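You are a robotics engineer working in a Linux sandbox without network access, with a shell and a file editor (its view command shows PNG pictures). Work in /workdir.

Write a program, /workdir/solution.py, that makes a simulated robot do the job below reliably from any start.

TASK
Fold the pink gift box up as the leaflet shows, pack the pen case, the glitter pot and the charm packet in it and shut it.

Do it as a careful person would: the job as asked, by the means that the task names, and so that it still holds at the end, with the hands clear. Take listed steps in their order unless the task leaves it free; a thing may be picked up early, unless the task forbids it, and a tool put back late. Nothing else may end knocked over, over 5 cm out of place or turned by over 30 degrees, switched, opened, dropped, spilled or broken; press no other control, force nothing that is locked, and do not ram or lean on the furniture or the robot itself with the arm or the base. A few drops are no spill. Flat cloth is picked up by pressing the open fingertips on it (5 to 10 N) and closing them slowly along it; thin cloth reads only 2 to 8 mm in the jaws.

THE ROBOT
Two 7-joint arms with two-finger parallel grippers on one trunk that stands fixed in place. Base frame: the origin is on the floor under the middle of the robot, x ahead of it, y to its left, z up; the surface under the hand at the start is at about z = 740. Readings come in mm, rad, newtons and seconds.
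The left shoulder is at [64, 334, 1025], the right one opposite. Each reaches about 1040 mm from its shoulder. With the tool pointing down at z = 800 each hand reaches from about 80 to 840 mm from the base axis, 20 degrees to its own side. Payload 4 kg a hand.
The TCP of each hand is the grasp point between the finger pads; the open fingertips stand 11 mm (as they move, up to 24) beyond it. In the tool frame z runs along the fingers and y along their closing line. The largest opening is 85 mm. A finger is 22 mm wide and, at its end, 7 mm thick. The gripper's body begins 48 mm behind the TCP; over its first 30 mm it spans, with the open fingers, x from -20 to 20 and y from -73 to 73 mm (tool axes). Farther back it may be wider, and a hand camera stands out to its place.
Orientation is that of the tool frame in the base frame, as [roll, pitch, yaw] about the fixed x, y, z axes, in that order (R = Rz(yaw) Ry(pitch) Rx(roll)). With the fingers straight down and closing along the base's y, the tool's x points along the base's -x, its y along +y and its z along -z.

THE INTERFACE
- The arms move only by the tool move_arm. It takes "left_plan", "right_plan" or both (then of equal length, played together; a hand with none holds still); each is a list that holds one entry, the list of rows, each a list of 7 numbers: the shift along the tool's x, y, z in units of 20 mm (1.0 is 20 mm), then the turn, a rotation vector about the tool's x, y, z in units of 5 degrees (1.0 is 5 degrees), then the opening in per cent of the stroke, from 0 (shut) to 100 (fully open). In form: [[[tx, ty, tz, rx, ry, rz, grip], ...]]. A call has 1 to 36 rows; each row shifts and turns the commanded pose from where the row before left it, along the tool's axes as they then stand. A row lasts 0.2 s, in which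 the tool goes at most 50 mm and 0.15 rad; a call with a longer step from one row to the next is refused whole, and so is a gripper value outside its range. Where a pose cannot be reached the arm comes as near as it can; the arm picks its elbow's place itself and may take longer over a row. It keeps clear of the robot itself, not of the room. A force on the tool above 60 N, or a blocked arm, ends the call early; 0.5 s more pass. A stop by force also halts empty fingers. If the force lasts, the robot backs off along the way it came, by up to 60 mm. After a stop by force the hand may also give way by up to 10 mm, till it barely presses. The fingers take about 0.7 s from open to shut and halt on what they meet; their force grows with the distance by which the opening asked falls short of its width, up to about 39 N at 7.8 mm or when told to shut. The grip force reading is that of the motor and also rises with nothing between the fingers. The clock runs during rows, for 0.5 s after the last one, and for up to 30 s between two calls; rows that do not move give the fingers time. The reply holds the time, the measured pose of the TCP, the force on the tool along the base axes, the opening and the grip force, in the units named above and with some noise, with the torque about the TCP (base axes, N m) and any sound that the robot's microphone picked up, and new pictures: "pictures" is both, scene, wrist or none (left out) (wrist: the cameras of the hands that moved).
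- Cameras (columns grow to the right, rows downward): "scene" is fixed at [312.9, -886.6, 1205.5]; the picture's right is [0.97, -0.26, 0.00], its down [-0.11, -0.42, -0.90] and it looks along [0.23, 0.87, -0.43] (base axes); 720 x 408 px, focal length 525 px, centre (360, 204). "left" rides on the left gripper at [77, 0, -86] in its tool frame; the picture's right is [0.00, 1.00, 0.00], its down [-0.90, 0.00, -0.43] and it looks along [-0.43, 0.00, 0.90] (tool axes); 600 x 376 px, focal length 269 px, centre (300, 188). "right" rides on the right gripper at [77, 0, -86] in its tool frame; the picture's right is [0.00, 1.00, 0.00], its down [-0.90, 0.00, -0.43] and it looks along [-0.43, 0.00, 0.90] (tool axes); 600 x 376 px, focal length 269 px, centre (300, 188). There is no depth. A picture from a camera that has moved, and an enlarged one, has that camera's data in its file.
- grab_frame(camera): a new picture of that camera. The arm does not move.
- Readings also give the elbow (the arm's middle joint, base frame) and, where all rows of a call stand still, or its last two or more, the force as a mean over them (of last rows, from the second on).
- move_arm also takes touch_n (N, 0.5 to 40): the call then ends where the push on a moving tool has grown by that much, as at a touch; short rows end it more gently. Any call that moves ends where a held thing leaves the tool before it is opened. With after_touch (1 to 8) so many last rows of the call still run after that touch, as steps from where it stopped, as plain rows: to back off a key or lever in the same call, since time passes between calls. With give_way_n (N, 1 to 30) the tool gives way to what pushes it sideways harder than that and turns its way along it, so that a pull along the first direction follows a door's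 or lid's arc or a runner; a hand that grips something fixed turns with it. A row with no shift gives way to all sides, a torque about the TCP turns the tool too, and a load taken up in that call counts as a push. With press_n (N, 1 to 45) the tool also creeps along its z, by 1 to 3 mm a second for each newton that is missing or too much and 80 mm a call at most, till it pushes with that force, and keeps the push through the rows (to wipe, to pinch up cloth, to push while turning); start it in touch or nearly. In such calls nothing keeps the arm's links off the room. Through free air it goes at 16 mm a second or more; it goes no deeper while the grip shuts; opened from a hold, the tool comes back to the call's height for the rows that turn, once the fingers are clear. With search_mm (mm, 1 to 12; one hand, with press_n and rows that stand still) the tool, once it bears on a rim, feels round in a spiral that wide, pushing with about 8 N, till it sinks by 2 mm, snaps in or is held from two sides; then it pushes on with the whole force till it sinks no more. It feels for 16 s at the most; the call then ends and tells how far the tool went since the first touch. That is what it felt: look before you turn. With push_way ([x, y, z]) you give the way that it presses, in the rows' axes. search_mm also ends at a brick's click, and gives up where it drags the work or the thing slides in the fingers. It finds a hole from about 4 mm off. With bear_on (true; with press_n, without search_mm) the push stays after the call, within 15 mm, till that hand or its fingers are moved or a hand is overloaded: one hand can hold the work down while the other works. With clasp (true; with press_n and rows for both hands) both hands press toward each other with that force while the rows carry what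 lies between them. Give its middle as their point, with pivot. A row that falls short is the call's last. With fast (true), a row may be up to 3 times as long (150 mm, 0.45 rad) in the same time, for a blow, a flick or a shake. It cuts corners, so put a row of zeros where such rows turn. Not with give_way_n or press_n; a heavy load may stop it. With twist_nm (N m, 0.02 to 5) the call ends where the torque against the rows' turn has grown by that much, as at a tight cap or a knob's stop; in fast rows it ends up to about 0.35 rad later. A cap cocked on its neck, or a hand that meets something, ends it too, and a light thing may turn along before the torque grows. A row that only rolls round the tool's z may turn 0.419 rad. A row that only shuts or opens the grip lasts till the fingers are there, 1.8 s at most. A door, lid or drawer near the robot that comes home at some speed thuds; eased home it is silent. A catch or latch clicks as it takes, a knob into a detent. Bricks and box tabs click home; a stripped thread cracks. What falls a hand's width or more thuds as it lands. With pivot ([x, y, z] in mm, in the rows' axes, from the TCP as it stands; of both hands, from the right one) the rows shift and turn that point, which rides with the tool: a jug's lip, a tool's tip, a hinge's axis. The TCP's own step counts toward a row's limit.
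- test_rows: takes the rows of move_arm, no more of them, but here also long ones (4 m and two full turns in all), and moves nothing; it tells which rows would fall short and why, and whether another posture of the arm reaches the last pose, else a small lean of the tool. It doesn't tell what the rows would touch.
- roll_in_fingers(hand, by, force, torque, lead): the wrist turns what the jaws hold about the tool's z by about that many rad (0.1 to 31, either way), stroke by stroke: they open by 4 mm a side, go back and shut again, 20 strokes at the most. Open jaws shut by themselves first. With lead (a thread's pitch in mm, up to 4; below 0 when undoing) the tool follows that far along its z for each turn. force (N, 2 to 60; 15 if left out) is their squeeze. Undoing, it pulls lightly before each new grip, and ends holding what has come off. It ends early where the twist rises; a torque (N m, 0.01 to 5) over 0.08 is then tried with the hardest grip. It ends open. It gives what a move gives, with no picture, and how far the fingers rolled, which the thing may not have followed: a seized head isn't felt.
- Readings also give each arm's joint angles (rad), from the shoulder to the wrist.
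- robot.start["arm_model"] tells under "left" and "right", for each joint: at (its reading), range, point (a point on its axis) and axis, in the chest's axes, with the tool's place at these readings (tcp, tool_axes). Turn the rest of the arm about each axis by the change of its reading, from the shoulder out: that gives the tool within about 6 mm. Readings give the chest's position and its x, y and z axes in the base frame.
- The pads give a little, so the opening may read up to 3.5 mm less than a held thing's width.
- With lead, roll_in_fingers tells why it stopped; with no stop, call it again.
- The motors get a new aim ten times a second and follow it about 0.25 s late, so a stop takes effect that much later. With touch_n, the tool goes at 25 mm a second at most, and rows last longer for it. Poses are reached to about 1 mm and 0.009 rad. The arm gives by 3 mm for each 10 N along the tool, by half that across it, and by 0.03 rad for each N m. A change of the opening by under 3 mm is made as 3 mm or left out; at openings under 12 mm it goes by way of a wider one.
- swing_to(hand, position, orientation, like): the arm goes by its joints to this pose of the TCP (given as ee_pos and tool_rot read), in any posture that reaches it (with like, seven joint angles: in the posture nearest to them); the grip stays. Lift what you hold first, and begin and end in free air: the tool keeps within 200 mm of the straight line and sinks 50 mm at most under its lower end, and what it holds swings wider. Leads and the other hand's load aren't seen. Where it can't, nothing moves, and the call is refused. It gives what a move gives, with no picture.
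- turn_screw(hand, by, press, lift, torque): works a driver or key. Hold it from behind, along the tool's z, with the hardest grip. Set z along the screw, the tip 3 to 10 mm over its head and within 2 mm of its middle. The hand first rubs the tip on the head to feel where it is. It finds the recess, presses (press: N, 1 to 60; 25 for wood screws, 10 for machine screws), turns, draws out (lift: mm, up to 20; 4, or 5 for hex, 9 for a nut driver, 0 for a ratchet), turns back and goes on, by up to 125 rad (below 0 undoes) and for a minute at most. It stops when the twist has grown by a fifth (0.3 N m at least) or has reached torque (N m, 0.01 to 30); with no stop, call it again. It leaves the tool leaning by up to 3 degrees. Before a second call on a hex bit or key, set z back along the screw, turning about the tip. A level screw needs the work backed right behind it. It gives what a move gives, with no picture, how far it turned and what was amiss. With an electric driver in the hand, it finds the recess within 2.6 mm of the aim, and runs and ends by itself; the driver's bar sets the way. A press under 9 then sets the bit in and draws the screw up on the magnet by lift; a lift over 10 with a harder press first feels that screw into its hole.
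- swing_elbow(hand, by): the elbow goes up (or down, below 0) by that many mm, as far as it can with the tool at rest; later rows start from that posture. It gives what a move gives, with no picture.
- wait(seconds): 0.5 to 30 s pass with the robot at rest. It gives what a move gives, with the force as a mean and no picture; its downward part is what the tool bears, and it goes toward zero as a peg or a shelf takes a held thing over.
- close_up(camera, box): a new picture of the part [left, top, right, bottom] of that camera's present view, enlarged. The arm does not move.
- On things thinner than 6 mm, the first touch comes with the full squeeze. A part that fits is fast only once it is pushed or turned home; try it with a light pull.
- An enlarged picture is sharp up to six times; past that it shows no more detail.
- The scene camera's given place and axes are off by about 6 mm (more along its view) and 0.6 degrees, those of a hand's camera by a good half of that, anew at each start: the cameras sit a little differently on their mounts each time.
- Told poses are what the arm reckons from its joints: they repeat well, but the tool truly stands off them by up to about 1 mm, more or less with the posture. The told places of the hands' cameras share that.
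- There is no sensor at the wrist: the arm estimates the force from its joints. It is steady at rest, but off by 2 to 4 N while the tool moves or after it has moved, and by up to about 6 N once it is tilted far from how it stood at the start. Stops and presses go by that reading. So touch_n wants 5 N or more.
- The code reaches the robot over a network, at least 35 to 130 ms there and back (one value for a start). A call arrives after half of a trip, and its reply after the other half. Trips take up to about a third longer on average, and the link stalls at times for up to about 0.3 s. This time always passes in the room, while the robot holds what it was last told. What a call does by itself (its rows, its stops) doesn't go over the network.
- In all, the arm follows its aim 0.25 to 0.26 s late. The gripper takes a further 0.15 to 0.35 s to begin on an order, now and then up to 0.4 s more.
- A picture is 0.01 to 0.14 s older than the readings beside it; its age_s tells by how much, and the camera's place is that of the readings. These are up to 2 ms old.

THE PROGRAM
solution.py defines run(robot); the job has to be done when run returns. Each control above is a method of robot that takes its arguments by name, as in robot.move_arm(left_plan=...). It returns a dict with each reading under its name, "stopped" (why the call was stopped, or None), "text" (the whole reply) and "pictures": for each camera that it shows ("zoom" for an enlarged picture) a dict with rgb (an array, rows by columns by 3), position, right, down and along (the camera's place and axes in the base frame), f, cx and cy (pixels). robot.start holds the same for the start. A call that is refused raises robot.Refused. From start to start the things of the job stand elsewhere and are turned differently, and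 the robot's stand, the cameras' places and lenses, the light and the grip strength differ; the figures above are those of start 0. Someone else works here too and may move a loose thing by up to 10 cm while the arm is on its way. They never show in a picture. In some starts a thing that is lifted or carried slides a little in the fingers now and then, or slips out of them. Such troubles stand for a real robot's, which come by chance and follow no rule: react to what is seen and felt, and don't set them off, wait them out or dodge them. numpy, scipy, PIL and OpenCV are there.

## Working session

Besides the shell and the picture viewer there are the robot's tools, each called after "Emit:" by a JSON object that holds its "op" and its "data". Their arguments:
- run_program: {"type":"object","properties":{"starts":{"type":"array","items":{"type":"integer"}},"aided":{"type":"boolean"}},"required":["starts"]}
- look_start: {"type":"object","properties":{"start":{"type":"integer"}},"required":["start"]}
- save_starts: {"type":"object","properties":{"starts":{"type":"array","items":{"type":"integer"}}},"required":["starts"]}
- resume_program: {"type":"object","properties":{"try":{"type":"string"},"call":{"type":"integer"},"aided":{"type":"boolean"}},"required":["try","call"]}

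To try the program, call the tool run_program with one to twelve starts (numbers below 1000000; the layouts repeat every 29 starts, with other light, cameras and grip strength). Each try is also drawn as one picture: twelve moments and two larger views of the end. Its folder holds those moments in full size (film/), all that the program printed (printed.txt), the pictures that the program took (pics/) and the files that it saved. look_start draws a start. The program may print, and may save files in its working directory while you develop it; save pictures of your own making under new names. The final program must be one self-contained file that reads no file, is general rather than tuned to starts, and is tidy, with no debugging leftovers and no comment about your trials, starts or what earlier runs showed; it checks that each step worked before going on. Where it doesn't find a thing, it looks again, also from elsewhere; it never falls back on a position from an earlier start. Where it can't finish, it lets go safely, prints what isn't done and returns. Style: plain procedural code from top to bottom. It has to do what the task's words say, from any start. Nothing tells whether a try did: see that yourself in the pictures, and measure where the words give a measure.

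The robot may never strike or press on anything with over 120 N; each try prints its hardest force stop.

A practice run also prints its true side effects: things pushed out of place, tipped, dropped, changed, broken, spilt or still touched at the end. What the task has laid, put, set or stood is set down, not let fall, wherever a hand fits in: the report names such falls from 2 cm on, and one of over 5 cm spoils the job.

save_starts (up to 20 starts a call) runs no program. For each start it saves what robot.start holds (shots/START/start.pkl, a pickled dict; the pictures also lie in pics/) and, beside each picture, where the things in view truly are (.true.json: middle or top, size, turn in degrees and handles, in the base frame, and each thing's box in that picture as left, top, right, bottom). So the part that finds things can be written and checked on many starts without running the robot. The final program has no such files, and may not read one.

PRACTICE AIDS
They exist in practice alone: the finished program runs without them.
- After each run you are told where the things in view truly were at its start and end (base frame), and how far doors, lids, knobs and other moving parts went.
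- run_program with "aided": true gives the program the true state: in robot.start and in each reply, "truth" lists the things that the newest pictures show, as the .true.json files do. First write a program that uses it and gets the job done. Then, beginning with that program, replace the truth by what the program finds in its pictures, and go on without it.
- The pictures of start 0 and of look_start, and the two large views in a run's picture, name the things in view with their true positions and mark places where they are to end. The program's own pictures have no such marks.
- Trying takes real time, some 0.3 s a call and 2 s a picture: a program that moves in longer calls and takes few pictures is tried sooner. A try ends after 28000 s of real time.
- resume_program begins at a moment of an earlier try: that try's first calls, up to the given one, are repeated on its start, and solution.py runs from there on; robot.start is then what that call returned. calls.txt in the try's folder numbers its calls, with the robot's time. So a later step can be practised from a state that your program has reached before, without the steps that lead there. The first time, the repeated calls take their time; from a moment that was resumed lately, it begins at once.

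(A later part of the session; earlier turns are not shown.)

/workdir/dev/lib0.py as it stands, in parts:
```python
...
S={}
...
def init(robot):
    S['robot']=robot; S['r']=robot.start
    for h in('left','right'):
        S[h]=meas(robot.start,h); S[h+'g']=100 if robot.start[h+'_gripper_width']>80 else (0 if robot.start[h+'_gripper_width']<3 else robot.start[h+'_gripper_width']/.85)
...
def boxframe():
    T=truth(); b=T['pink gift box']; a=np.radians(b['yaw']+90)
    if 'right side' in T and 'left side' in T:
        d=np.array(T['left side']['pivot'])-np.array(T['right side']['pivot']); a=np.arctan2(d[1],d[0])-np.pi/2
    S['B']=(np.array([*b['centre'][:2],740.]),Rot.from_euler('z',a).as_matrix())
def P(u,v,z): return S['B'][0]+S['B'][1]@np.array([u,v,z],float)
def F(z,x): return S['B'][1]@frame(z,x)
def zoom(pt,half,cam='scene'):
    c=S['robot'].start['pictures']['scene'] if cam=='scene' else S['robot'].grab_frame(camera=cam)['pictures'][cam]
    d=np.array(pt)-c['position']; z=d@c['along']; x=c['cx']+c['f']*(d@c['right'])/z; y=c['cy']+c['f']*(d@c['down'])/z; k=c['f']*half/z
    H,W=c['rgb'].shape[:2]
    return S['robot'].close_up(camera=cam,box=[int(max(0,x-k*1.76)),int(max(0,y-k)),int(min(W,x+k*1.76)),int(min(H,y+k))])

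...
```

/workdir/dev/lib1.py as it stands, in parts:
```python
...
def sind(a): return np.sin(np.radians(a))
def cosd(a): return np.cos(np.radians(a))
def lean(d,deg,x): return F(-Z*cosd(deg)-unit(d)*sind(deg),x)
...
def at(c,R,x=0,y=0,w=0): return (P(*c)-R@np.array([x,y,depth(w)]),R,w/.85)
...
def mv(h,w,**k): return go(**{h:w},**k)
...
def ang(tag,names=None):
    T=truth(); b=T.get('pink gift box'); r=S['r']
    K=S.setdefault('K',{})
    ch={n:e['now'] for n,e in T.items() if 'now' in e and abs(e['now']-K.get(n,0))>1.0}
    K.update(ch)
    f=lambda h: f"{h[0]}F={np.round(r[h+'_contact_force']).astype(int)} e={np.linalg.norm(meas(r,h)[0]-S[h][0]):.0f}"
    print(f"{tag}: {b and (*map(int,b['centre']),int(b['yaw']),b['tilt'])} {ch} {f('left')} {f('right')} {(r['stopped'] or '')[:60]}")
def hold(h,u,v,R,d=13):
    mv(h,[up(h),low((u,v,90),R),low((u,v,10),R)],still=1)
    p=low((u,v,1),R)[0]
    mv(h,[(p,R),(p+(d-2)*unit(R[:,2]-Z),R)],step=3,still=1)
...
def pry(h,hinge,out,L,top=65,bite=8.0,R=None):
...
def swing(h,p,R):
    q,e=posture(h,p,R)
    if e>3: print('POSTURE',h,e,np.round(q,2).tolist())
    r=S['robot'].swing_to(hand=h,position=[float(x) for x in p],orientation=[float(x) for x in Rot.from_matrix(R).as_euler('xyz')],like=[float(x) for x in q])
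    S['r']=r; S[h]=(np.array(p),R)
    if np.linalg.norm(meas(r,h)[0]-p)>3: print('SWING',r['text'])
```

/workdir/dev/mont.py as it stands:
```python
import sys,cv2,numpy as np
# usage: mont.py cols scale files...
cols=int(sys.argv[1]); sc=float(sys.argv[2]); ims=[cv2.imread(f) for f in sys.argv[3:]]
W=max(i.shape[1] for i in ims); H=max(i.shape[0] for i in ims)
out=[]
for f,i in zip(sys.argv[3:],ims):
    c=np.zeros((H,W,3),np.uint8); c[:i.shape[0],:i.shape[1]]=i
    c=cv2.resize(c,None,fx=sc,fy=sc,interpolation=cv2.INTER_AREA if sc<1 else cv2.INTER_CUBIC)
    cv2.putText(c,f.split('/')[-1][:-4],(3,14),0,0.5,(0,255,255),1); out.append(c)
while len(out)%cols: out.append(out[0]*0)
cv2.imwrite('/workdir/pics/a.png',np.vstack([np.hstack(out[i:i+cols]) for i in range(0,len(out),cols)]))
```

Emit:
{"op": "resume_program", "data": {"try": "010_start12", "call": 45, "aided": true}}

```text
start 12: the program ran to its end; ended at 164 s after 12 calls; force stops 0; side effects: order box is still touched; picture: runs/011_start12/film.png
truly, at the start (base frame, mm): pink gift box middle [439.0, -52.0, 741.0], turned -94.0 degrees; pen case middle [464.0, 223.0, 749.0], turned -73.0 degrees; pink gift box inside top [441.0, -52.0, 743.0], turned -94.0 degrees; glitter pot middle [401.0, -352.0, 750.0], turned -89.0 degrees; charm packet middle [472.0, -328.0, 749.0], turned -71.0 degrees; pink gift box left side middle [448.0, 63.0, 741.0], turned to 0.0 degrees (shut 90.0, open 0.0); pink gift box left back ear middle [547.0, 56.0, 741.0], turned to 0.0 degrees (shut 90.0, open 0.0); pink gift box left front ear middle [345.0, 70.0, 741.0], turned to -0.0 degrees (shut 90.0, open 0.0); pink gift box back wall middle [540.0, -60.0, 741.0], turned to -0.0 degrees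 (shut 90.0, open 0.0); pink gift box front wall middle [339.0, -45.0, 741.0], turned to -0.0 degrees (shut 90.0, open 0.0); pink gift box wall top middle [311.0, -43.0, 741.0], turned to -0.0 degrees (shut 90.0, open 0.0); pink gift box left lid wing middle [646.0, 38.0, 741.0], turned to 0.0 degrees (shut 90.0, open 0.0); pink gift box inner wall middle [284.0, -41.0, 741.0], turned to 0.0 degrees (shut 90.0, open 0.0); pink gift box lid middle [635.0, -67.0, 741.0], turned to 0.0 degrees (shut 90.0, open 0.0); pink gift box right back ear middle [531.0, -175.0, 741.0], turned to 0.0 degrees (shut 90.0, open 0.0); pink gift box right side middle [431.0, -168.0, 741.0], turned to 0.0 degrees (shut 90.0, open 0.0)
truly, at the end (base frame, mm): pink gift box middle [444.0, -51.0, 741.0], turned -95.0 degrees; pen case middle [464.0, 223.0, 749.0], turned -73.0 degrees; pink gift box inside top [446.0, -51.0, 743.0], turned -95.0 degrees; glitter pot middle [401.0, -352.0, 750.0], turned -89.0 degrees; charm packet middle [472.0, -328.0, 749.0], turned -71.0 degrees; pink gift box back wall middle [545.0, -59.0, 741.0], turned to 0.1 degrees (shut 90.0, open 0.0); pink gift box right back ear middle [518.0, -136.0, 775.0], turned to 75.1 degrees (shut 90.0, open 0.0); pink gift box inner wall middle [308.0, -40.0, 790.0], turned to 5.5 degrees (shut 90.0, open 0.0); pink gift box right side middle [436.0, -153.0, 763.0], turned to 63.3 degrees (shut 90.0, open 0.0); pink gift box wall top middle [325.0, -42.0, 769.0], turned to 16.1 degrees (shut 90.0, open 0.0); pink gift box left back ear middle [528.0, 22.0, 775.0], turned to 80.6 degrees (shut 90.0, open 0.0); pink gift box front wall middle [347.0, -44.0, 754.0], turned to 31.2 degrees (shut 90.0, open 0.0); pink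 gift box left side middle [453.0, 52.0, 763.0], turned to 61.1 degrees (shut 90.0, open 0.0); pink gift box right front ear middle [356.0, -122.0, 775.0], turned to 70.6 degrees (shut 90.0, open 0.0); pink gift box left front ear middle [366.0, 35.0, 776.0], turned to 66.9 degrees (shut 90.0, open 0.0); pink gift box lid middle [640.0, -67.0, 742.0], turned to -0.1 degrees (shut 90.0, open 0.0)
truly, parts that move: pink gift box left side turns from 90 (shut) to 0 (open) degrees: 0 at the start, 0 to 135.9 on the way, 61.1 at the end; pink gift box left back ear turns from 90 (shut) to 0 (open) degrees: 0 at the start, -2.6 to 157.1 on the way, 80.6 at the end; pink gift box left front ear turns from 90 (shut) to 0 (open) degrees: -0 at the start, -2.6 to 132.7 on the way, 66.9 at the end; pink gift box back wall turns from 90 (shut) to 0 (open) degrees: -0 at the start, -0 to 0.1 on the way, 0.1 at the end; pink gift box front wall turns from 90 (shut) to 0 (open) degrees: -0 at the start, -0.1 to 67.3 on the way, 31.2 at the end; pink gift box wall top turns from 90 (shut) to 0 (open) degrees: -0 at the start, -0 to 38.2 on the way, 16.1 at the end; pink gift box left lid wing turns from 90 (shut) to 0 (open) degrees: 0 at the start, 0 to 0 on the way, 0 at the end; pink gift box inner wall turns from 90 (shut) to 0 (open) degrees: 0 at the start, 0 to 18.2 on the way, 5.5 at the end
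start: (440, -53, 741, -94, 0) {'right side': 65.4, 'left side': 63.0, 'left back ear': 80.6, 'right back ear': 75.1, 'right front ear': 70.5, 'left front ear': 66.9} lF=[2 0 0] e=0 rF=[-1 -1  1] e=0 
['pink gift box', 'pen case', 'inside', 'glitter pot', 'charm packet', 'right back ear', 'back wall', 'right side', 'left back ear', 'left side', 'right front ear', 'front wall', 'lid', 'inner wall', 'left front ear', 'wall top']
bite: (442, -52, 741, -94, 0) {} lF=[-14   2  10] e=8 rF=[ 2 -5 19] e=10 
pry: (445, -51, 741, -95, 0) {'inner wall': 18.2, 'wall top': 38.2} lF=[-9  4  7] e=6 rF=[ 4 -3 18] e=11 
rel: (445, -51, 741, -95, 0) {'inner wall': 3.7, 'wall top': 13.9} lF=[1 0 0] e=1 rF=[ 4 -3 19] e=11 
swept: (445, -51, 741, -95, 0) {'wall top': 19.7, 'front wall': 67.3, 'inner wall': 6.0, 'right front ear': 77.9, 'left front ear': 77.1, 'right side': 63.3, 'left side': 61.1} lF=[-3  0  3] e=1 rF=[ 4 -3 19] e=11 
rel: (444, -51, 741, -95, 0) {'wall top': 16.1, 'front wall': 31.2, 'right front ear': 70.6, 'left front ear': 66.9} lF=[2 0 0] e=1 rF=[ 3 -3 19] e=11
```

```bash
cd /workdir; cat >> dev/lib1.py <<'E'
def onto(pt,n,R):
    nb=S['B'][1]@n
    return at(pt-n*(11*abs(nb@R[:,0])+7*abs(nb@R[:,1])),R)
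def fdir(a): return np.array([-cosd(a),0,sind(a)])
def inner(al,be,s,off=1.4):
    g=al+be; n=np.array([sind(g),0,cosd(g)])
    return np.array([-76.7,0,1.4])+48*fdir(al)+7*fdir(al+be/2)+s*fdir(g)-off*n, n
E
cat > dev/e6.py <<'E'
def run(robot):
    init(robot); boxframe(); ang('start')
    hold('right',45,-15,lean(U-V,25,V),16)
    h='left'
    swing(h,P(-170,0,160),F(-Z,U))
    mv(h,[S[h]],pictures='wrist'); boxframe()
    pry(h,(-128,0,0),-U,49,top=70); boxframe()
    R=lean(-U,25,U)
    mv(h,[at((-190,0,40),R,11),at((-190,0,11),R,11),at((-172,0,11),R,11)],step=20)
    mv(h,[onto(*inner(a,25,30),R) for a in np.linspace(10,92,10)],step=15); ang('up')
    zoom(P(-70,0,40),70)
    for b0,b1 in ((25,60),(60,100),(100,130),(130,150)):
        mv(h,[onto(*inner(92,b,32),lean(-U,25-20*(b-25)/125,U)) for b in np.linspace(b0,b1,5)],step=15); ang(f'over {b1}')
        zoom(P(-70,0,40),70)
    p,R=S[h]; mv(h,[(p+[0,0,90],R)],step=10); ang('rel'); zoom(P(-70,0,40),70)
E
cat dev/lib0.py dev/lib1.py dev/e6.py > solution.py
```

```text
(no output)
```

Emit:
{"op": "resume_program", "data": {"try": "010_start12", "call": 45, "aided": true}}

```text
start 12: the program ran to its end; ended at 169 s after 21 calls; force stops 0; side effects: order box is still touched; picture: runs/012_start12/film.png
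truly, at the start (base frame, mm): pink gift box middle [439.0, -52.0, 741.0], turned -94.0 degrees; pen case middle [464.0, 223.0, 749.0], turned -73.0 degrees; pink gift box inside top [441.0, -52.0, 743.0], turned -94.0 degrees; glitter pot middle [401.0, -352.0, 750.0], turned -89.0 degrees; charm packet middle [472.0, -328.0, 749.0], turned -71.0 degrees; pink gift box left side middle [448.0, 63.0, 741.0], turned to 0.0 degrees (shut 90.0, open 0.0); pink gift box left back ear middle [547.0, 56.0, 741.0], turned to 0.0 degrees (shut 90.0, open 0.0); pink gift box left front ear middle [345.0, 70.0, 741.0], turned to -0.0 degrees (shut 90.0, open 0.0); pink gift box back wall middle [540.0, -60.0, 741.0], turned to -0.0 degrees (shut 90.0, open 0.0); pink gift box front wall middle [339.0, -45.0, 741.0], turned to -0.0 degrees (shut 90.0, open 0.0); pink gift box wall top middle [311.0, -43.0, 741.0], turned to -0.0 degrees (shut 90.0, open 0.0); pink gift box left lid wing middle [646.0, 38.0, 741.0], turned to 0.0 degrees (shut 90.0, open 0.0); pink gift box inner wall middle [284.0, -41.0, 741.0], turned to 0.0 degrees (shut 90.0, open 0.0); pink gift box lid middle [635.0, -67.0, 741.0], turned to 0.0 degrees (shut 90.0, open 0.0); pink gift box right back ear middle [531.0, -175.0, 741.0], turned to 0.0 degrees (shut 90.0, open 0.0); pink gift box right side middle [431.0, -168.0, 741.0], turned to 0.0 degrees (shut 90.0, open 0.0)
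truly, at the end (base frame, mm): pink gift box middle [444.0, -51.0, 741.0], turned -94.0 degrees; pen case middle [464.0, 223.0, 749.0], turned -73.0 degrees; pink gift box inside top [446.0, -51.0, 743.0], turned -94.0 degrees; glitter pot middle [401.0, -352.0, 750.0], turned -89.0 degrees; charm packet middle [472.0, -328.0, 749.0], turned -71.0 degrees; pink gift box back wall middle [544.0, -59.0, 741.0], turned to 0.2 degrees (shut 90.0, open 0.0); pink gift box right back ear middle [518.0, -132.0, 773.0], turned to 75.1 degrees (shut 90.0, open 0.0); pink gift box right side middle [436.0, -151.0, 764.0], turned to 69.5 degrees (shut 90.0, open 0.0); pink gift box inner wall middle [338.0, -43.0, 811.0], turned to 23.9 degrees (shut 90.0, open 0.0); pink gift box left back ear middle [527.0, 18.0, 773.0], turned to 80.6 degrees (shut 90.0, open 0.0); pink gift box wall top middle [339.0, -43.0, 784.0], turned to 11.2 degrees (shut 90.0, open 0.0); pink gift box front wall middle [354.0, -44.0, 761.0], turned to 55.1 degrees (shut 90.0, open 0.0); pink gift box left side middle [452.0, 49.0, 764.0], turned to 69.7 degrees (shut 90.0, open 0.0); pink gift box left front ear middle [369.0, 28.0, 774.0], turned to 74.2 degrees (shut 90.0, open 0.0); pink gift box right front ear middle [357.0, -118.0, 774.0], turned to 74.1 degrees (shut 90.0, open 0.0); pink gift box lid middle [640.0, -66.0, 742.0], turned to -0.1 degrees (shut 90.0, open 0.0)
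truly, parts that move: pink gift box left side turns from 90 (shut) to 0 (open) degrees: 0 at the start, 0 to 73.3 on the way, 69.7 at the end; pink gift box left back ear turns from 90 (shut) to 0 (open) degrees: 0 at the start, 0 to 80.6 on the way, 80.6 at the end; pink gift box left front ear turns from 90 (shut) to 0 (open) degrees: -0 at the start, -0 to 129.8 on the way, 74.2 at the end; pink gift box back wall turns from 90 (shut) to 0 (open) degrees: -0 at the start, -0 to 0.2 on the way, 0.2 at the end; pink gift box front wall turns from 90 (shut) to 0 (open) degrees: -0 at the start, -0.1 to 99.7 on the way, 55.1 at the end; pink gift box wall top turns from 90 (shut) to 0 (open) degrees: -0 at the start, -0 to 27.2 on the way, 11.2 at the end; pink gift box left lid wing turns from 90 (shut) to 0 (open) degrees: 0 at the start, 0 to 0 on the way, 0 at the end; pink gift box inner wall turns from 90 (shut) to 0 (open) degrees: 0 at the start, 0 to 46.9 on the way, 23.9 at the end
start: (440, -53, 741, -94, 0) {'right side': 65.4, 'left side': 63.0, 'left back ear': 80.6, 'right back ear': 75.1, 'right front ear': 70.5, 'left front ear': 66.9} lF=[2 0 0] e=0 rF=[-1 -1  1] e=0 
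bite: (441, -52, 741, -94, 0) {} lF=[-14   3  10] e=8 rF=[ 0 -6 24] e=13 
pry: (444, -51, 741, -94, 0) {'inner wall': 44.7, 'wall top': 22.9} lF=[-5  4  5] e=3 rF=[ 3 -4 22] e=14 
rel: (444, -51, 741, -94, 0) {'inner wall': 18.5, 'wall top': 7.6} lF=[1 0 0] e=1 rF=[ 3 -4 22] e=14 
up: (444, -51, 741, -94, 0) {'inner wall': 29.6, 'wall top': 15.1, 'front wall': 82.9, 'right side': 63.7, 'right front ear': 88.5, 'left front ear': 89.3} lF=[0 1 2] e=1 rF=[ 3 -4 22] e=14 
over 60: (444, -51, 741, -94, 0) {'inner wall': 37.9, 'wall top': 18.7, 'front wall': 94.2, 'right side': 66.3, 'right front ear': 109.3, 'left front ear': 110.1, 'left side': 65.1} lF=[0 2 4] e=2 rF=[ 3 -4 22] e=14 
over 100: (444, -51, 741, -94, 0) {'inner wall': 44.1, 'wall top': 22.3, 'front wall': 99.5, 'right side': 70.7, 'right front ear': 122.7, 'left front ear': 123.5, 'left side': 70.1} lF=[-3  5 19] e=11 rF=[ 3 -4 22] e=14 
over 130: (444, -51, 741, -94, 0) {'inner wall': 46.7, 'wall top': 23.5, 'right side': 71.9, 'right front ear': 125.5, 'left front ear': 126.2, 'left side': 71.5} lF=[-6  9 41] e=23 rF=[ 3 -4 21] e=14 
over 150: (444, -51, 741, -94, 0) {'wall top': 27.1, 'left front ear': 129.7, 'right front ear': 132.3, 'left side': 73.3} lF=[ 0 11 52] e=32 rF=[ 3 -4 21] e=14 
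rel: (444, -51, 741, -94, 0) {'right side': 69.5, 'inner wall': 23.9, 'wall top': 11.2, 'front wall': 55.1, 'left side': 69.7, 'left front ear': 74.2, 'right front ear': 74.1} lF=[ 2  0 -1] e=1 rF=[ 3 -4 22] e=14
```

```bash
cd /workdir; d=$(ls -d runs/* | tail -1);  python3 dev/mont.py 2 0.8 $(ls $d/pics/*zoom.png | tail -6)
```

```text
(no output)
```

View /workdir/pics/a.png

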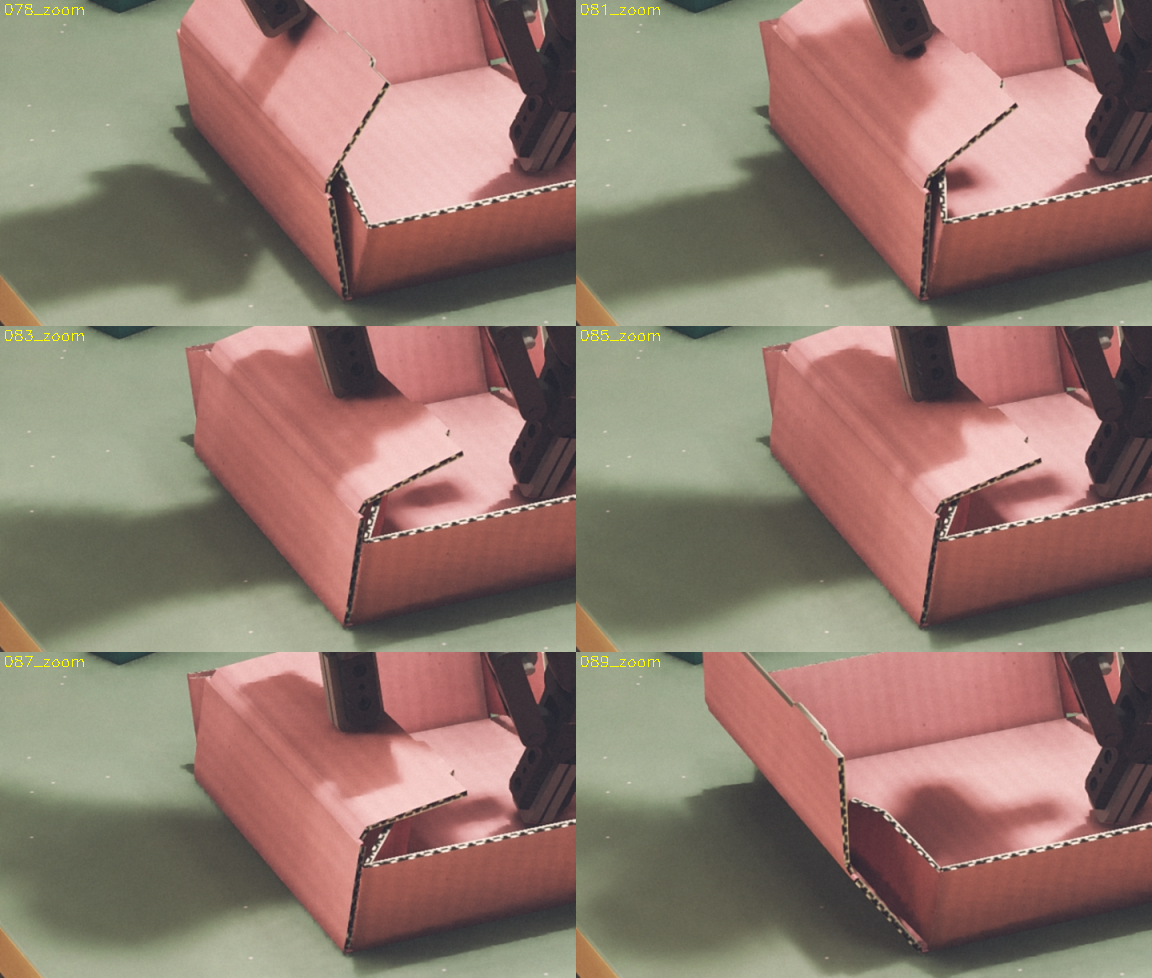

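```bash
cd /workdir && ls -la . dev && cat dev/lib0.py dev/lib1.py
```

```text
.:
total 44
drwxr-xr-x  7 agent agent 4096 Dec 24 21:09 .
drwxr-xr-x 22 root  root  4096 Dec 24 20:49 ..
drwxr-xr-x  2 agent agent 4096 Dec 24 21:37 dev
drwxr-xr-x  2 agent agent 4096 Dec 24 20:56 pics
drwxr-xr-x 18 agent agent 4096 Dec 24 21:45 runs
drwxr-xr-x 17 agent agent 4096 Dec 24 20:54 shots
-rw-r--r--  1 agent agent 9111 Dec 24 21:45 solution.py
drwxr-xr-x  3 agent agent 4096 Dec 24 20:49 start0

dev:
total 60
drwxr-xr-x 2 agent agent 4096 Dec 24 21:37 .
drwxr-xr-x 7 agent agent 4096 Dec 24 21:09 ..
-rw-r--r-- 1 agent agent 1690 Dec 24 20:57 e1.py
-rw-r--r-- 1 agent agent 1480 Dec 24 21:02 e2.py
-rw-r--r-- 1 agent agent  427 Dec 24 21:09 e3.py
-rw-r--r-- 1 agent agent  704 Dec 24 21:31 e4.py
-rw-r--r-- 1 agent agent 1410 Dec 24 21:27 e5.py
-rw-r--r-- 1 agent agent  744 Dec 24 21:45 e6.py
-rw-r--r-- 1 agent agent  119 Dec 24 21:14 last.sh
-rw-r--r-- 1 agent agent 3814 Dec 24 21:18 lib0.py
-rw-r--r-- 1 agent agent 4553 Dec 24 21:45 lib1.py
-rw-r--r-- 1 agent agent  644 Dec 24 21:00 mont.py
-rw-r--r-- 1 agent agent  912 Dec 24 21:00 rect.py
-rw-r--r-- 1 agent agent 1141 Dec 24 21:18 t.py
import numpy as np, json, cv2
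from scipy.spatial.transform import Rotation as Rot
np.set_printoptions(precision=1, suppress=True, linewidth=200)
S={}
def unit(v): v=np.array(v,float); return v/np.linalg.norm(v)
def meas(r,h): return np.array(r[h+'_ee_pos'],float), Rot.from_euler('xyz',r[h+'_tool_rot']).as_matrix()
def init(robot):
    S['robot']=robot; S['r']=robot.start
    for h in('left','right'):
        S[h]=meas(robot.start,h); S[h+'g']=100 if robot.start[h+'_gripper_width']>80 else (0 if robot.start[h+'_gripper_width']<3 else robot.start[h+'_gripper_width']/.85)
def frame(z,x):
    z=unit(z); x=np.array(x,float); x=unit(x-z*(x@z)); return np.column_stack([x,np.cross(z,x),z])
def rows_for(h,wps,step,ang):
    p,R=S[h]; g=S[h+'g']; out=[]
    for w in wps:
        q=np.array(w[0],float); Q=w[1] if len(w)>1 and w[1] is not None else R; g2=w[2] if len(w)>2 else g
        rv=Rot.from_matrix(R.T@Q).as_rotvec()
        n=max(1,int(np.ceil(np.linalg.norm(q-p)/step)),int(np.ceil(np.linalg.norm(rv)/ang)))
        d=(q-p)/n
        for i in range(n):
            out.append([*(R.T@d/20),*(np.degrees(rv/n)/5),g2]); R=R@Rot.from_rotvec(rv/n).as_matrix()
        p=q; g=g2
    return [[float(x) for x in r] for r in out],(p,R),g
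def go(left=None,right=None,step=40,ang=0.14,pictures='none',still=0,**kw):
    pl={}
    for h,w in(('left',left),('right',right)):
        if w is not None:
            pl[h],S[h],S[h+'g']=rows_for(h,w,step,ang)
    n=max(len(v) for v in pl.values())+still
    for h in pl: pl[h]+=[[0,0,0,0,0,0,S[h+'g']]]*(n-len(pl[h]))
    for i in range(0,n,36):
        r=S['robot'].move_arm(**{h+'_plan':[pl[h][i:i+36]] for h in pl},pictures=pictures if i+36>=n else 'none',**kw)
        S['r']=r
        ex=[l for l in r['text'].split('\n') if not l.startswith(('left_','right_','chest','t:','left joints','right joints','stopped in row','stops so far'))]
        if ex: print('  TEXT',ex)
        if 'out of reach' in r['text']: print(np.round(r['left_joint angles'],2).tolist(),np.round(r['right_joint angles'],2).tolist()); raise SystemExit
        if r['stopped']: break
    if r['stopped'] or 'press_n' in kw:
        for h in pl: S[h]=meas(r,h)
    return r
def show(tag,r=None,hands=('left','right')):
    r=r or S['r']
    s=f"{tag}: t={r['t']} stop={(r['stopped'] or '')[:70]}"
    for h in hands:
        p,R=meas(r,h)
        s+=f" | {h[0]} p={p} e={p-S[h][0]} F={np.array(r[h+'_contact_force'])} w={r[h+'_gripper_width']}"
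    print(s)
def truth(r=None):
    r=r or S['r']
    return {e['name'].replace('pink gift box ',''):e for e in r.get('truth',[])}
def angles(r=None):
    T=truth(r); b=T.get('pink gift box')
    print('   ',b and (b['centre'],b['yaw'],b['tilt']),{n:e['now'] for n,e in T.items() if 'now' in e and abs(e['now'])>0.5})
def boxframe():
    T=truth(); b=T['pink gift box']; a=np.radians(b['yaw']+90)
    if 'right side' in T and 'left side' in T:
        d=np.array(T['left side']['pivot'])-np.array(T['right side']['pivot']); a=np.arctan2(d[1],d[0])-np.pi/2
    S['B']=(np.array([*b['centre'][:2],740.]),Rot.from_euler('z',a).as_matrix())
def P(u,v,z): return S['B'][0]+S['B'][1]@np.array([u,v,z],float)
def F(z,x): return S['B'][1]@frame(z,x)
def zoom(pt,half,cam='scene'):
    c=S['robot'].start['pictures']['scene'] if cam=='scene' else S['robot'].grab_frame(camera=cam)['pictures'][cam]
    d=np.array(pt)-c['position']; z=d@c['along']; x=c['cx']+c['f']*(d@c['right'])/z; y=c['cy']+c['f']*(d@c['down'])/z; k=c['f']*half/z
    H,W=c['rgb'].shape[:2]
    return S['robot'].close_up(camera=cam,box=[int(max(0,x-k*1.76)),int(max(0,y-k)),int(min(W,x+k*1.76)),int(min(H,y+k))])

def tip(p,R,d=24): return np.array(p)-R[:,2]*d
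def A(tag):
    r=S['robot'].close_up(camera='scene',box=[0,0,720,408]) if False else S['r']
    print(tag,end=' '); angles(r)
OTHER={'left':'right','right':'left'}
HAND={1:'left',-1:'right'}
U,V,Z=np.eye(3)
def sind(a): return np.sin(np.radians(a))
def cosd(a): return np.cos(np.radians(a))
def lean(d,deg,x): return F(-Z*cosd(deg)-unit(d)*sind(deg),x)
def depth(w): return 24-56.7+np.sqrt(57**2-(w/2-6)**2)
def at(c,R,x=0,y=0,w=0): return (P(*c)-R@np.array([x,y,depth(w)]),R,w/.85)
def low(c,R):
    # lowest corner of the shut fingertips at height c[2], tip centre over c
    d=11*abs(R[2,0])+7*abs(R[2,1]); return at((c[0],c[1],c[2]+d),R)
def mv(h,w,**k): return go(**{h:w},**k)
def up(h,z=110):
    p,R=S[h]; return (np.array([p[0],p[1],max(p[2],740+z)]),R)
def ang(tag,names=None):
    T=truth(); b=T.get('pink gift box'); r=S['r']
    K=S.setdefault('K',{})
    ch={n:e['now'] for n,e in T.items() if 'now' in e and abs(e['now']-K.get(n,0))>1.0}
    K.update(ch)
    f=lambda h: f"{h[0]}F={np.round(r[h+'_contact_force']).astype(int)} e={np.linalg.norm(meas(r,h)[0]-S[h][0]):.0f}"
    print(f"{tag}: {b and (*map(int,b['centre']),int(b['yaw']),b['tilt'])} {ch} {f('left')} {f('right')} {(r['stopped'] or '')[:60]}")
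def hold(h,u,v,R,d=13):
    mv(h,[up(h),low((u,v,90),R),low((u,v,10),R)],still=1)
    p=low((u,v,1),R)[0]
    mv(h,[(p,R),(p+(d-2)*unit(R[:,2]-Z),R)],step=3,still=1)
def park(h):
    s=1 if h=='left' else -1
    p,R=S[h]
    mv(h,[(p-15*R[:,2],R),(p-15*R[:,2]+[0,0,100],R),(P(0,s*220,170),lean(s*V,15,-s*V))])
def pry(h,hinge,out,L,top=65,bite=8.0,R=None):
    hinge=np.array(hinge,float)
    R=F(-Z,-out) if R is None else R
    mv(h,[up(h),at(hinge+out*(L+5)+Z*80,R,11),at(hinge+out*(L+5)+Z*8,R,11)],still=1)
    mv(h,[at(hinge+out*(L+5)-Z*2,R,11),at(hinge+out*(L-bite)-Z*2,R,11)],step=4,still=1)
    ang('bite')
    w=[at(hinge+(L-bite*(1-(a/top)**2*.5))*(out*cosd(a)+Z*sind(a)),R,11) for a in np.linspace(0,top,18)]
    mv(h,w,step=10); ang('pry')
    mv(h,[at(hinge+out*(L+8)+Z*(L*sind(top)),R,11)],step=8); ang('rel')
def sweep(h,hinge,out,s,a0,a1,tilt=25,tilt1=None):
    hinge=np.array(hinge,float); R=lean(out,tilt,-out); tilt1=tilt if tilt1 is None else tilt1
    z0=22*sind(tilt)+2
    w=[at(hinge+out*(s+22)+Z*40,R,11),at(hinge+out*(s+22)+Z*z0,R,11),at(hinge+out*(s+4)+Z*z0,R,11)]
    for a in np.arange(a0,a1+1,(a1-a0)/16):
        d=out*cosd(a)+Z*sind(a); n=-out*sind(a)+Z*cosd(a)
        R=lean(out,tilt+(tilt1-tilt)*max(0,(a-90)/(a1-90)),-out)
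        w.append(at(hinge+Z*1.4+s*d-1.4*n,R,11))
    mv(h,w,step=12,still=1); ang('swept')
    mv(h,w[-2:6:-2]+[at(hinge+out*(s+10)+Z*60,lean(out,tilt,-out),11)],step=15); ang('rel')
def side(s):
    h=HAND[s]
    pry(h,(0,s*91.6,0),s*V,48)
    sweep(h,(0,s*91.6,0),s*V,40,22,140)
def ear(s,e,end=165):
    # e=-1 front, +1 back
    h=HAND[s]; R=lean(s*V,0,-s*V)
    c=np.array([e*73.2,s*103,22.])
    pt=lambda a,r=42: c+r*(e*U*cosd(a)-s*V*sind(a))
    w=[up(h),at(pt(-35,52)+Z*60,R),at(pt(-35,52),R)]+[at(pt(a),R) for a in np.linspace(-20,end,16)]
    mv(h,w[:3]); mv(h,w[3:],step=15,still=1); ang(f'ear{s,e}')
    mv(h,[at(pt(end-40),R),at(pt(end-70),R),at(pt(end-75,48)+Z*60,R)],step=20); ang('rel')
from scipy.optimize import least_squares
def fk(h,q):
    st=S['robot'].start; m=st['arm_model'][h]; p=np.array(m['tcp']); R=np.array(m['tool_axes']).T
    Ts=Rot.from_rotvec(np.array(m['axis'])*(np.array(q)-m['at'])[:,None]).as_matrix()
    for T,c in zip(Ts[::-1],m['point'][::-1]):
        p=c+T@(p-c); R=T@R
    C=np.array(st['chest axes']).T
    return st['chest position']+C@p, C@R
def posture(h,p,R):
    lim=np.array(S['robot'].start['arm_model'][h]['range']); mid=lim.mean(1); half=(lim[:,1]-lim[:,0])/2
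    def res(q):
        a,A=fk(h,q)
        return np.r_[(a-p)/10,Rot.from_matrix(A@R.T).as_rotvec()*30,0.3*q[2],0.3*((q-mid)/half)**6]
    best=min((least_squares(res,[0.6,0.4,0,1.5,0,1.2,j],bounds=(lim[:,0],lim[:,1]),max_nfev=40) for j in (-2,2)),key=lambda s:s.cost)
    return best.x, np.linalg.norm(best.fun[:6])*10
def swing(h,p,R):
    q,e=posture(h,p,R)
    if e>3: print('POSTURE',h,e,np.round(q,2).tolist())
    r=S['robot'].swing_to(hand=h,position=[float(x) for x in p],orientation=[float(x) for x in Rot.from_matrix(R).as_euler('xyz')],like=[float(x) for x in q])
    S['r']=r; S[h]=(np.array(p),R)
    if np.linalg.norm(meas(r,h)[0]-p)>3: print('SWING',r['text'])
def onto(pt,n,R):
    nb=S['B'][1]@n
    return at(pt-n*(11*abs(nb@R[:,0])+7*abs(nb@R[:,1])),R)
def fdir(a): return np.array([-cosd(a),0,sind(a)])
def inner(al,be,s,off=1.4):
    g=al+be; n=np.array([sind(g),0,cosd(g)])
    return np.array([-76.7,0,1.4])+48*fdir(al)+7*fdir(al+be/2)+s*fdir(g)-off*n, n
```

```bash
cd /workdir && cat dev/e4.py dev/e6.py; cat dev/last.sh; ls tries 2>/dev/null; ls
```

```text
def run(robot):
    init(robot); boxframe()
    for s in (1,-1): swing(HAND[s],P(0,s*220,220),lean(s*V,15,-s*V))
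    go(left=[(*S['left'],0)],right=[(*S['right'],0)],pictures='both',still=4)
    for s in (-1,1):
        o=HAND[-s]
        hold(o,0,-s*15,lean(-s*V,25,s*V)); boxframe(); ang('hold')
        side(s)
        park(HAND[s]); park(o)
    go(left=[S['left']],right=[S['right']],pictures='both')
    for s in (-1,1):
        o=HAND[-s]
        hold(o,0,-s*35,lean(-s*V,25,s*V)); boxframe(); ang('hold')
        ear(s,-1,118 if s<0 else 108); ear(s,1,125 if s<0 else 135)
        park(HAND[s]); park(o)
    go(left=[S['left']],right=[S['right']],pictures='both'); ang('end'); zoom(P(0,0,20),110)
def run(robot):
    init(robot); boxframe(); ang('start')
    hold('right',45,-15,lean(U-V,25,V),16)
    h='left'
    swing(h,P(-170,0,160),F(-Z,U))
    mv(h,[S[h]],pictures='wrist'); boxframe()
    pry(h,(-128,0,0),-U,49,top=70); boxframe()
    R=lean(-U,25,U)
    mv(h,[at((-190,0,40),R,11),at((-190,0,11),R,11),at((-172,0,11),R,11)],step=20)
    mv(h,[onto(*inner(a,25,30),R) for a in np.linspace(10,92,10)],step=15); ang('up')
    zoom(P(-70,0,40),70)
    for b0,b1 in ((25,60),(60,100),(100,130),(130,150)):
        mv(h,[onto(*inner(92,b,32),lean(-U,25-20*(b-25)/125,U)) for b in np.linspace(b0,b1,5)],step=15); ang(f'over {b1}')
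        zoom(P(-70,0,40),70)
    p,R=S[h]; mv(h,[(p+[0,0,90],R)],step=10); ang('rel'); zoom(P(-70,0,40),70)
d=$(ls -d /workdir/runs/* | tail -1); echo $d; cat $d/printed.txt | head -${1:-80} | cut -c1-260; tail -1 $d/calls.txt
dev
pics
runs
shots
solution.py
start0
```

```bash
cd /workdir && ls runs runs/012_start12 runs/012_start12/pics; cat runs/012_start12/printed.txt | cut -c1-300; ls start0/pics; cat shots/12/pics/000_scene.true.json | head -120
```

```text
runs:
002_start0
003_start0
004_start12
005_start12
006_start12
007_start12
008_start12
009_start12
009_start13
009_start14
009_start41
009_start42
009_start70
010_start12
011_start12
012_start12

runs/012_start12:
calls.txt
film
film.png
pics
printed.txt
solution.py

runs/012_start12/pics:
065_left.json
065_left.png
065_right.json
065_right.png
065_scene.json
065_scene.png
070_left.json
070_left.png
078_zoom.json
078_zoom.png
081_zoom.json
081_zoom.png
083_zoom.json
083_zoom.png
085_zoom.json
085_zoom.png
087_zoom.json
087_zoom.png
089_zoom.json
089_zoom.png
start: (440, -53, 741, -94, 0) {'right side': 65.4, 'left side': 63.0, 'left back ear': 80.6, 'right back ear': 75.1, 'right front ear': 70.5, 'left front ear': 66.9} lF=[2 0 0] e=0 rF=[-1 -1  1] e=0 
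bite: (441, -52, 741, -94, 0) {} lF=[-14   3  10] e=8 rF=[ 0 -6 24] e=13 
pry: (444, -51, 741, -94, 0) {'inner wall': 44.7, 'wall top': 22.9} lF=[-5  4  5] e=3 rF=[ 3 -4 22] e=14 
rel: (444, -51, 741, -94, 0) {'inner wall': 18.5, 'wall top': 7.6} lF=[1 0 0] e=1 rF=[ 3 -4 22] e=14 
up: (444, -51, 741, -94, 0) {'inner wall': 29.6, 'wall top': 15.1, 'front wall': 82.9, 'right side': 63.7, 'right front ear': 88.5, 'left front ear': 89.3} lF=[0 1 2] e=1 rF=[ 3 -4 22] e=14 
over 60: (444, -51, 741, -94, 0) {'inner wall': 37.9, 'wall top': 18.7, 'front wall': 94.2, 'right side': 66.3, 'right front ear': 109.3, 'left front ear': 110.1, 'left side': 65.1} lF=[0 2 4] e=2 rF=[ 3 -4 22] e=14 
over 100: (444, -51, 741, -94, 0) {'inner wall': 44.1, 'wall top': 22.3, 'front wall': 99.5, 'right side': 70.7, 'right front ear': 122.7, 'left front ear': 123.5, 'left side': 70.1} lF=[-3  5 19] e=11 rF=[ 3 -4 22] e=14 
over 130: (444, -51, 741, -94, 0) {'inner wall': 46.7, 'wall top': 23.5, 'right side': 71.9, 'right front ear': 125.5, 'left front ear': 126.2, 'left side': 71.5} lF=[-6  9 41] e=23 rF=[ 3 -4 21] e=14 
over 150: (444, -51, 741, -94, 0) {'wall top': 27.1, 'left front ear': 129.7, 'right front ear': 132.3, 'left side': 73.3} lF=[ 0 11 52] e=32 rF=[ 3 -4 21] e=14 
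rel: (444, -51, 741, -94, 0) {'right side': 69.5, 'inner wall': 23.9, 'wall top': 11.2, 'front wall': 55.1, 'left side': 69.7, 'left front ear': 74.2, 'right front ear': 74.1} lF=[ 2  0 -1] e=1 rF=[ 3 -4 22] e=14 
000_left.json
000_left.png
000_right.json
000_right.png
000_scene.json
000_scene.png
{"time_s": 0.0, "things": [{"name": "pink gift box", "centre": [439.0, -52.0, 741.0], "size": [183.0, 153.0, 3.0], "yaw": -94.0, "tilt": 0, "foot_top_z": [740.0, 743.0], "box": [306, 219, 398, 265]}, {"name": "pen case", "centre": [464.0, 223.0, 749.0], "size": [30.0, 155.0, 19.0], "yaw": -73.0, "tilt": 0, "foot_top_z": [740.0, 759.0], "box": [285, 184, 335, 209]}, {"name": "pink gift box inside", "top": [441.0, -52.0, 743.0], "size": [156.0, 116.0], "yaw": -94.0}, {"name": "glitter pot", "centre": [401.0, -352.0, 750.0], "size": [44.0, 44.0, 21.0], "yaw": -89.0, "tilt": 0, "foot_top_z": [740.0, 761.0], "box": [396, 293, 420, 315]}, {"name": "charm packet", "centre": [472.0, -328.0, 749.0], "size": [50.0, 50.0, 19.0], "yaw": -71.0, "tilt": 0, "foot_top_z": [740.0, 759.0], "box": [414, 276, 450, 302]}, {"name": "pink gift box left side", "centre": [448.0, 63.0, 741.0], "moves": "turns", "axis": [1.0, -0.07, 0.0], "pivot": [446.0, 39.0, 741.0], "now": 0.0, "shut_open": [90.0, 0.0], "box": [300, 212, 361, 230]}, {"name": "pink gift box left back ear", "centre": [547.0, 56.0, 741.0], "handles": [[567.0, 44.0, 741.0]], "moves": "turns", "axis": [-0.07, -1.0, 0.0], "pivot": [521.0, 58.0, 741.0], "now": 0.0, "shut_open": [90.0, 0.0], "box": [355, 210, 381, 219]}, {"name": "pink gift box left front ear", "centre": [345.0, 70.0, 741.0], "handles": [[322.0, 62.0, 741.0]], "moves": "turns", "axis": [0.07, 1.0, 0.0], "pivot": [375.0, 69.0, 741.0], "now": -0.0, "shut_open": [90.0, 0.0], "box":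 [278, 223, 306, 235]}, {"name": "pink gift box back wall", "centre": [540.0, -60.0, 741.0], "moves": "turns", "axis": [-0.07, -1.0, 0.0], "pivot": [515.0, -58.0, 741.0], "now": -0.0, "shut_open": [90.0, 0.0], "box": [364, 216, 417, 251]}, {"name": "pink gift box front wall", "centre": [339.0, -45.0, 741.0], "moves": "turns", "axis": [0.07, 1.0, 0.0], "pivot": [363.0, -47.0, 741.0], "now": -0.0, "shut_open": [90.0, 0.0], "box": [286, 230, 335, 270]}, {"name": "pink gift box wall top", "centre": [311.0, -43.0, 741.0], "moves": "turns", "axis": [0.07, 1.0, 0.0], "pivot": [315.0, -43.0, 741.0], "now": -0.0, "shut_open": [90.0, 0.0], "box": [284, 235, 312, 270]}, {"name": "pink gift box left lid wing", "centre": [646.0, 38.0, 741.0], "handles": [[658.0, 51.0, 741.0]], "moves": "turns", "axis": [1.0, -0.07, 0.0], "pivot": [641.0, 20.0, 741.0], "now": 0.0, "shut_open": [90.0, 0.0], "box": [383, 203, 426, 216]}, {"name": "pink gift box inner wall", "centre": [284.0, -41.0, 741.0], "handles": [[269.0, -40.0, 741.0]], "moves": "turns", "axis": [0.07, 1.0, 0.0], "pivot": [308.0, -43.0, 741.0], "now": 0.0, "shut_open": [90.0, 0.0], "box": [265, 235, 310, 274]}, {"name": "pink gift box lid", "centre": [635.0, -67.0, 741.0], "moves": "turns", "axis": [-0.07, -1.0, 0.0], "pivot": [563.0, -61.0, 741.0], "now": 0.0, "shut_open": [90.0, 0.0], "box": [382, 207, 469, 245]}, {"name": "pink gift box right back ear", "centre": [531.0, -175.0, 741.0], "handles": [[551.0, -172.0, 741.0]], "moves": "turns", "axis": [-0.07, -1.0, 0.0], "pivot": [504.0, -174.0, 741.0], "now": 0.0, "shut_open": [90.0, 0.0], "box": [398, 246, 427, 260]}, {"name": "pink gift box right side", "centre": [431.0, -168.0, 741.0], "moves": "turns", "axis": [-1.0, 0.07, 0.0], "pivot": [432.0, -144.0, 741.0], "now": 0.0, "shut_open":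 [90.0, 0.0], "box": [336, 250, 408, 275]}]}
```

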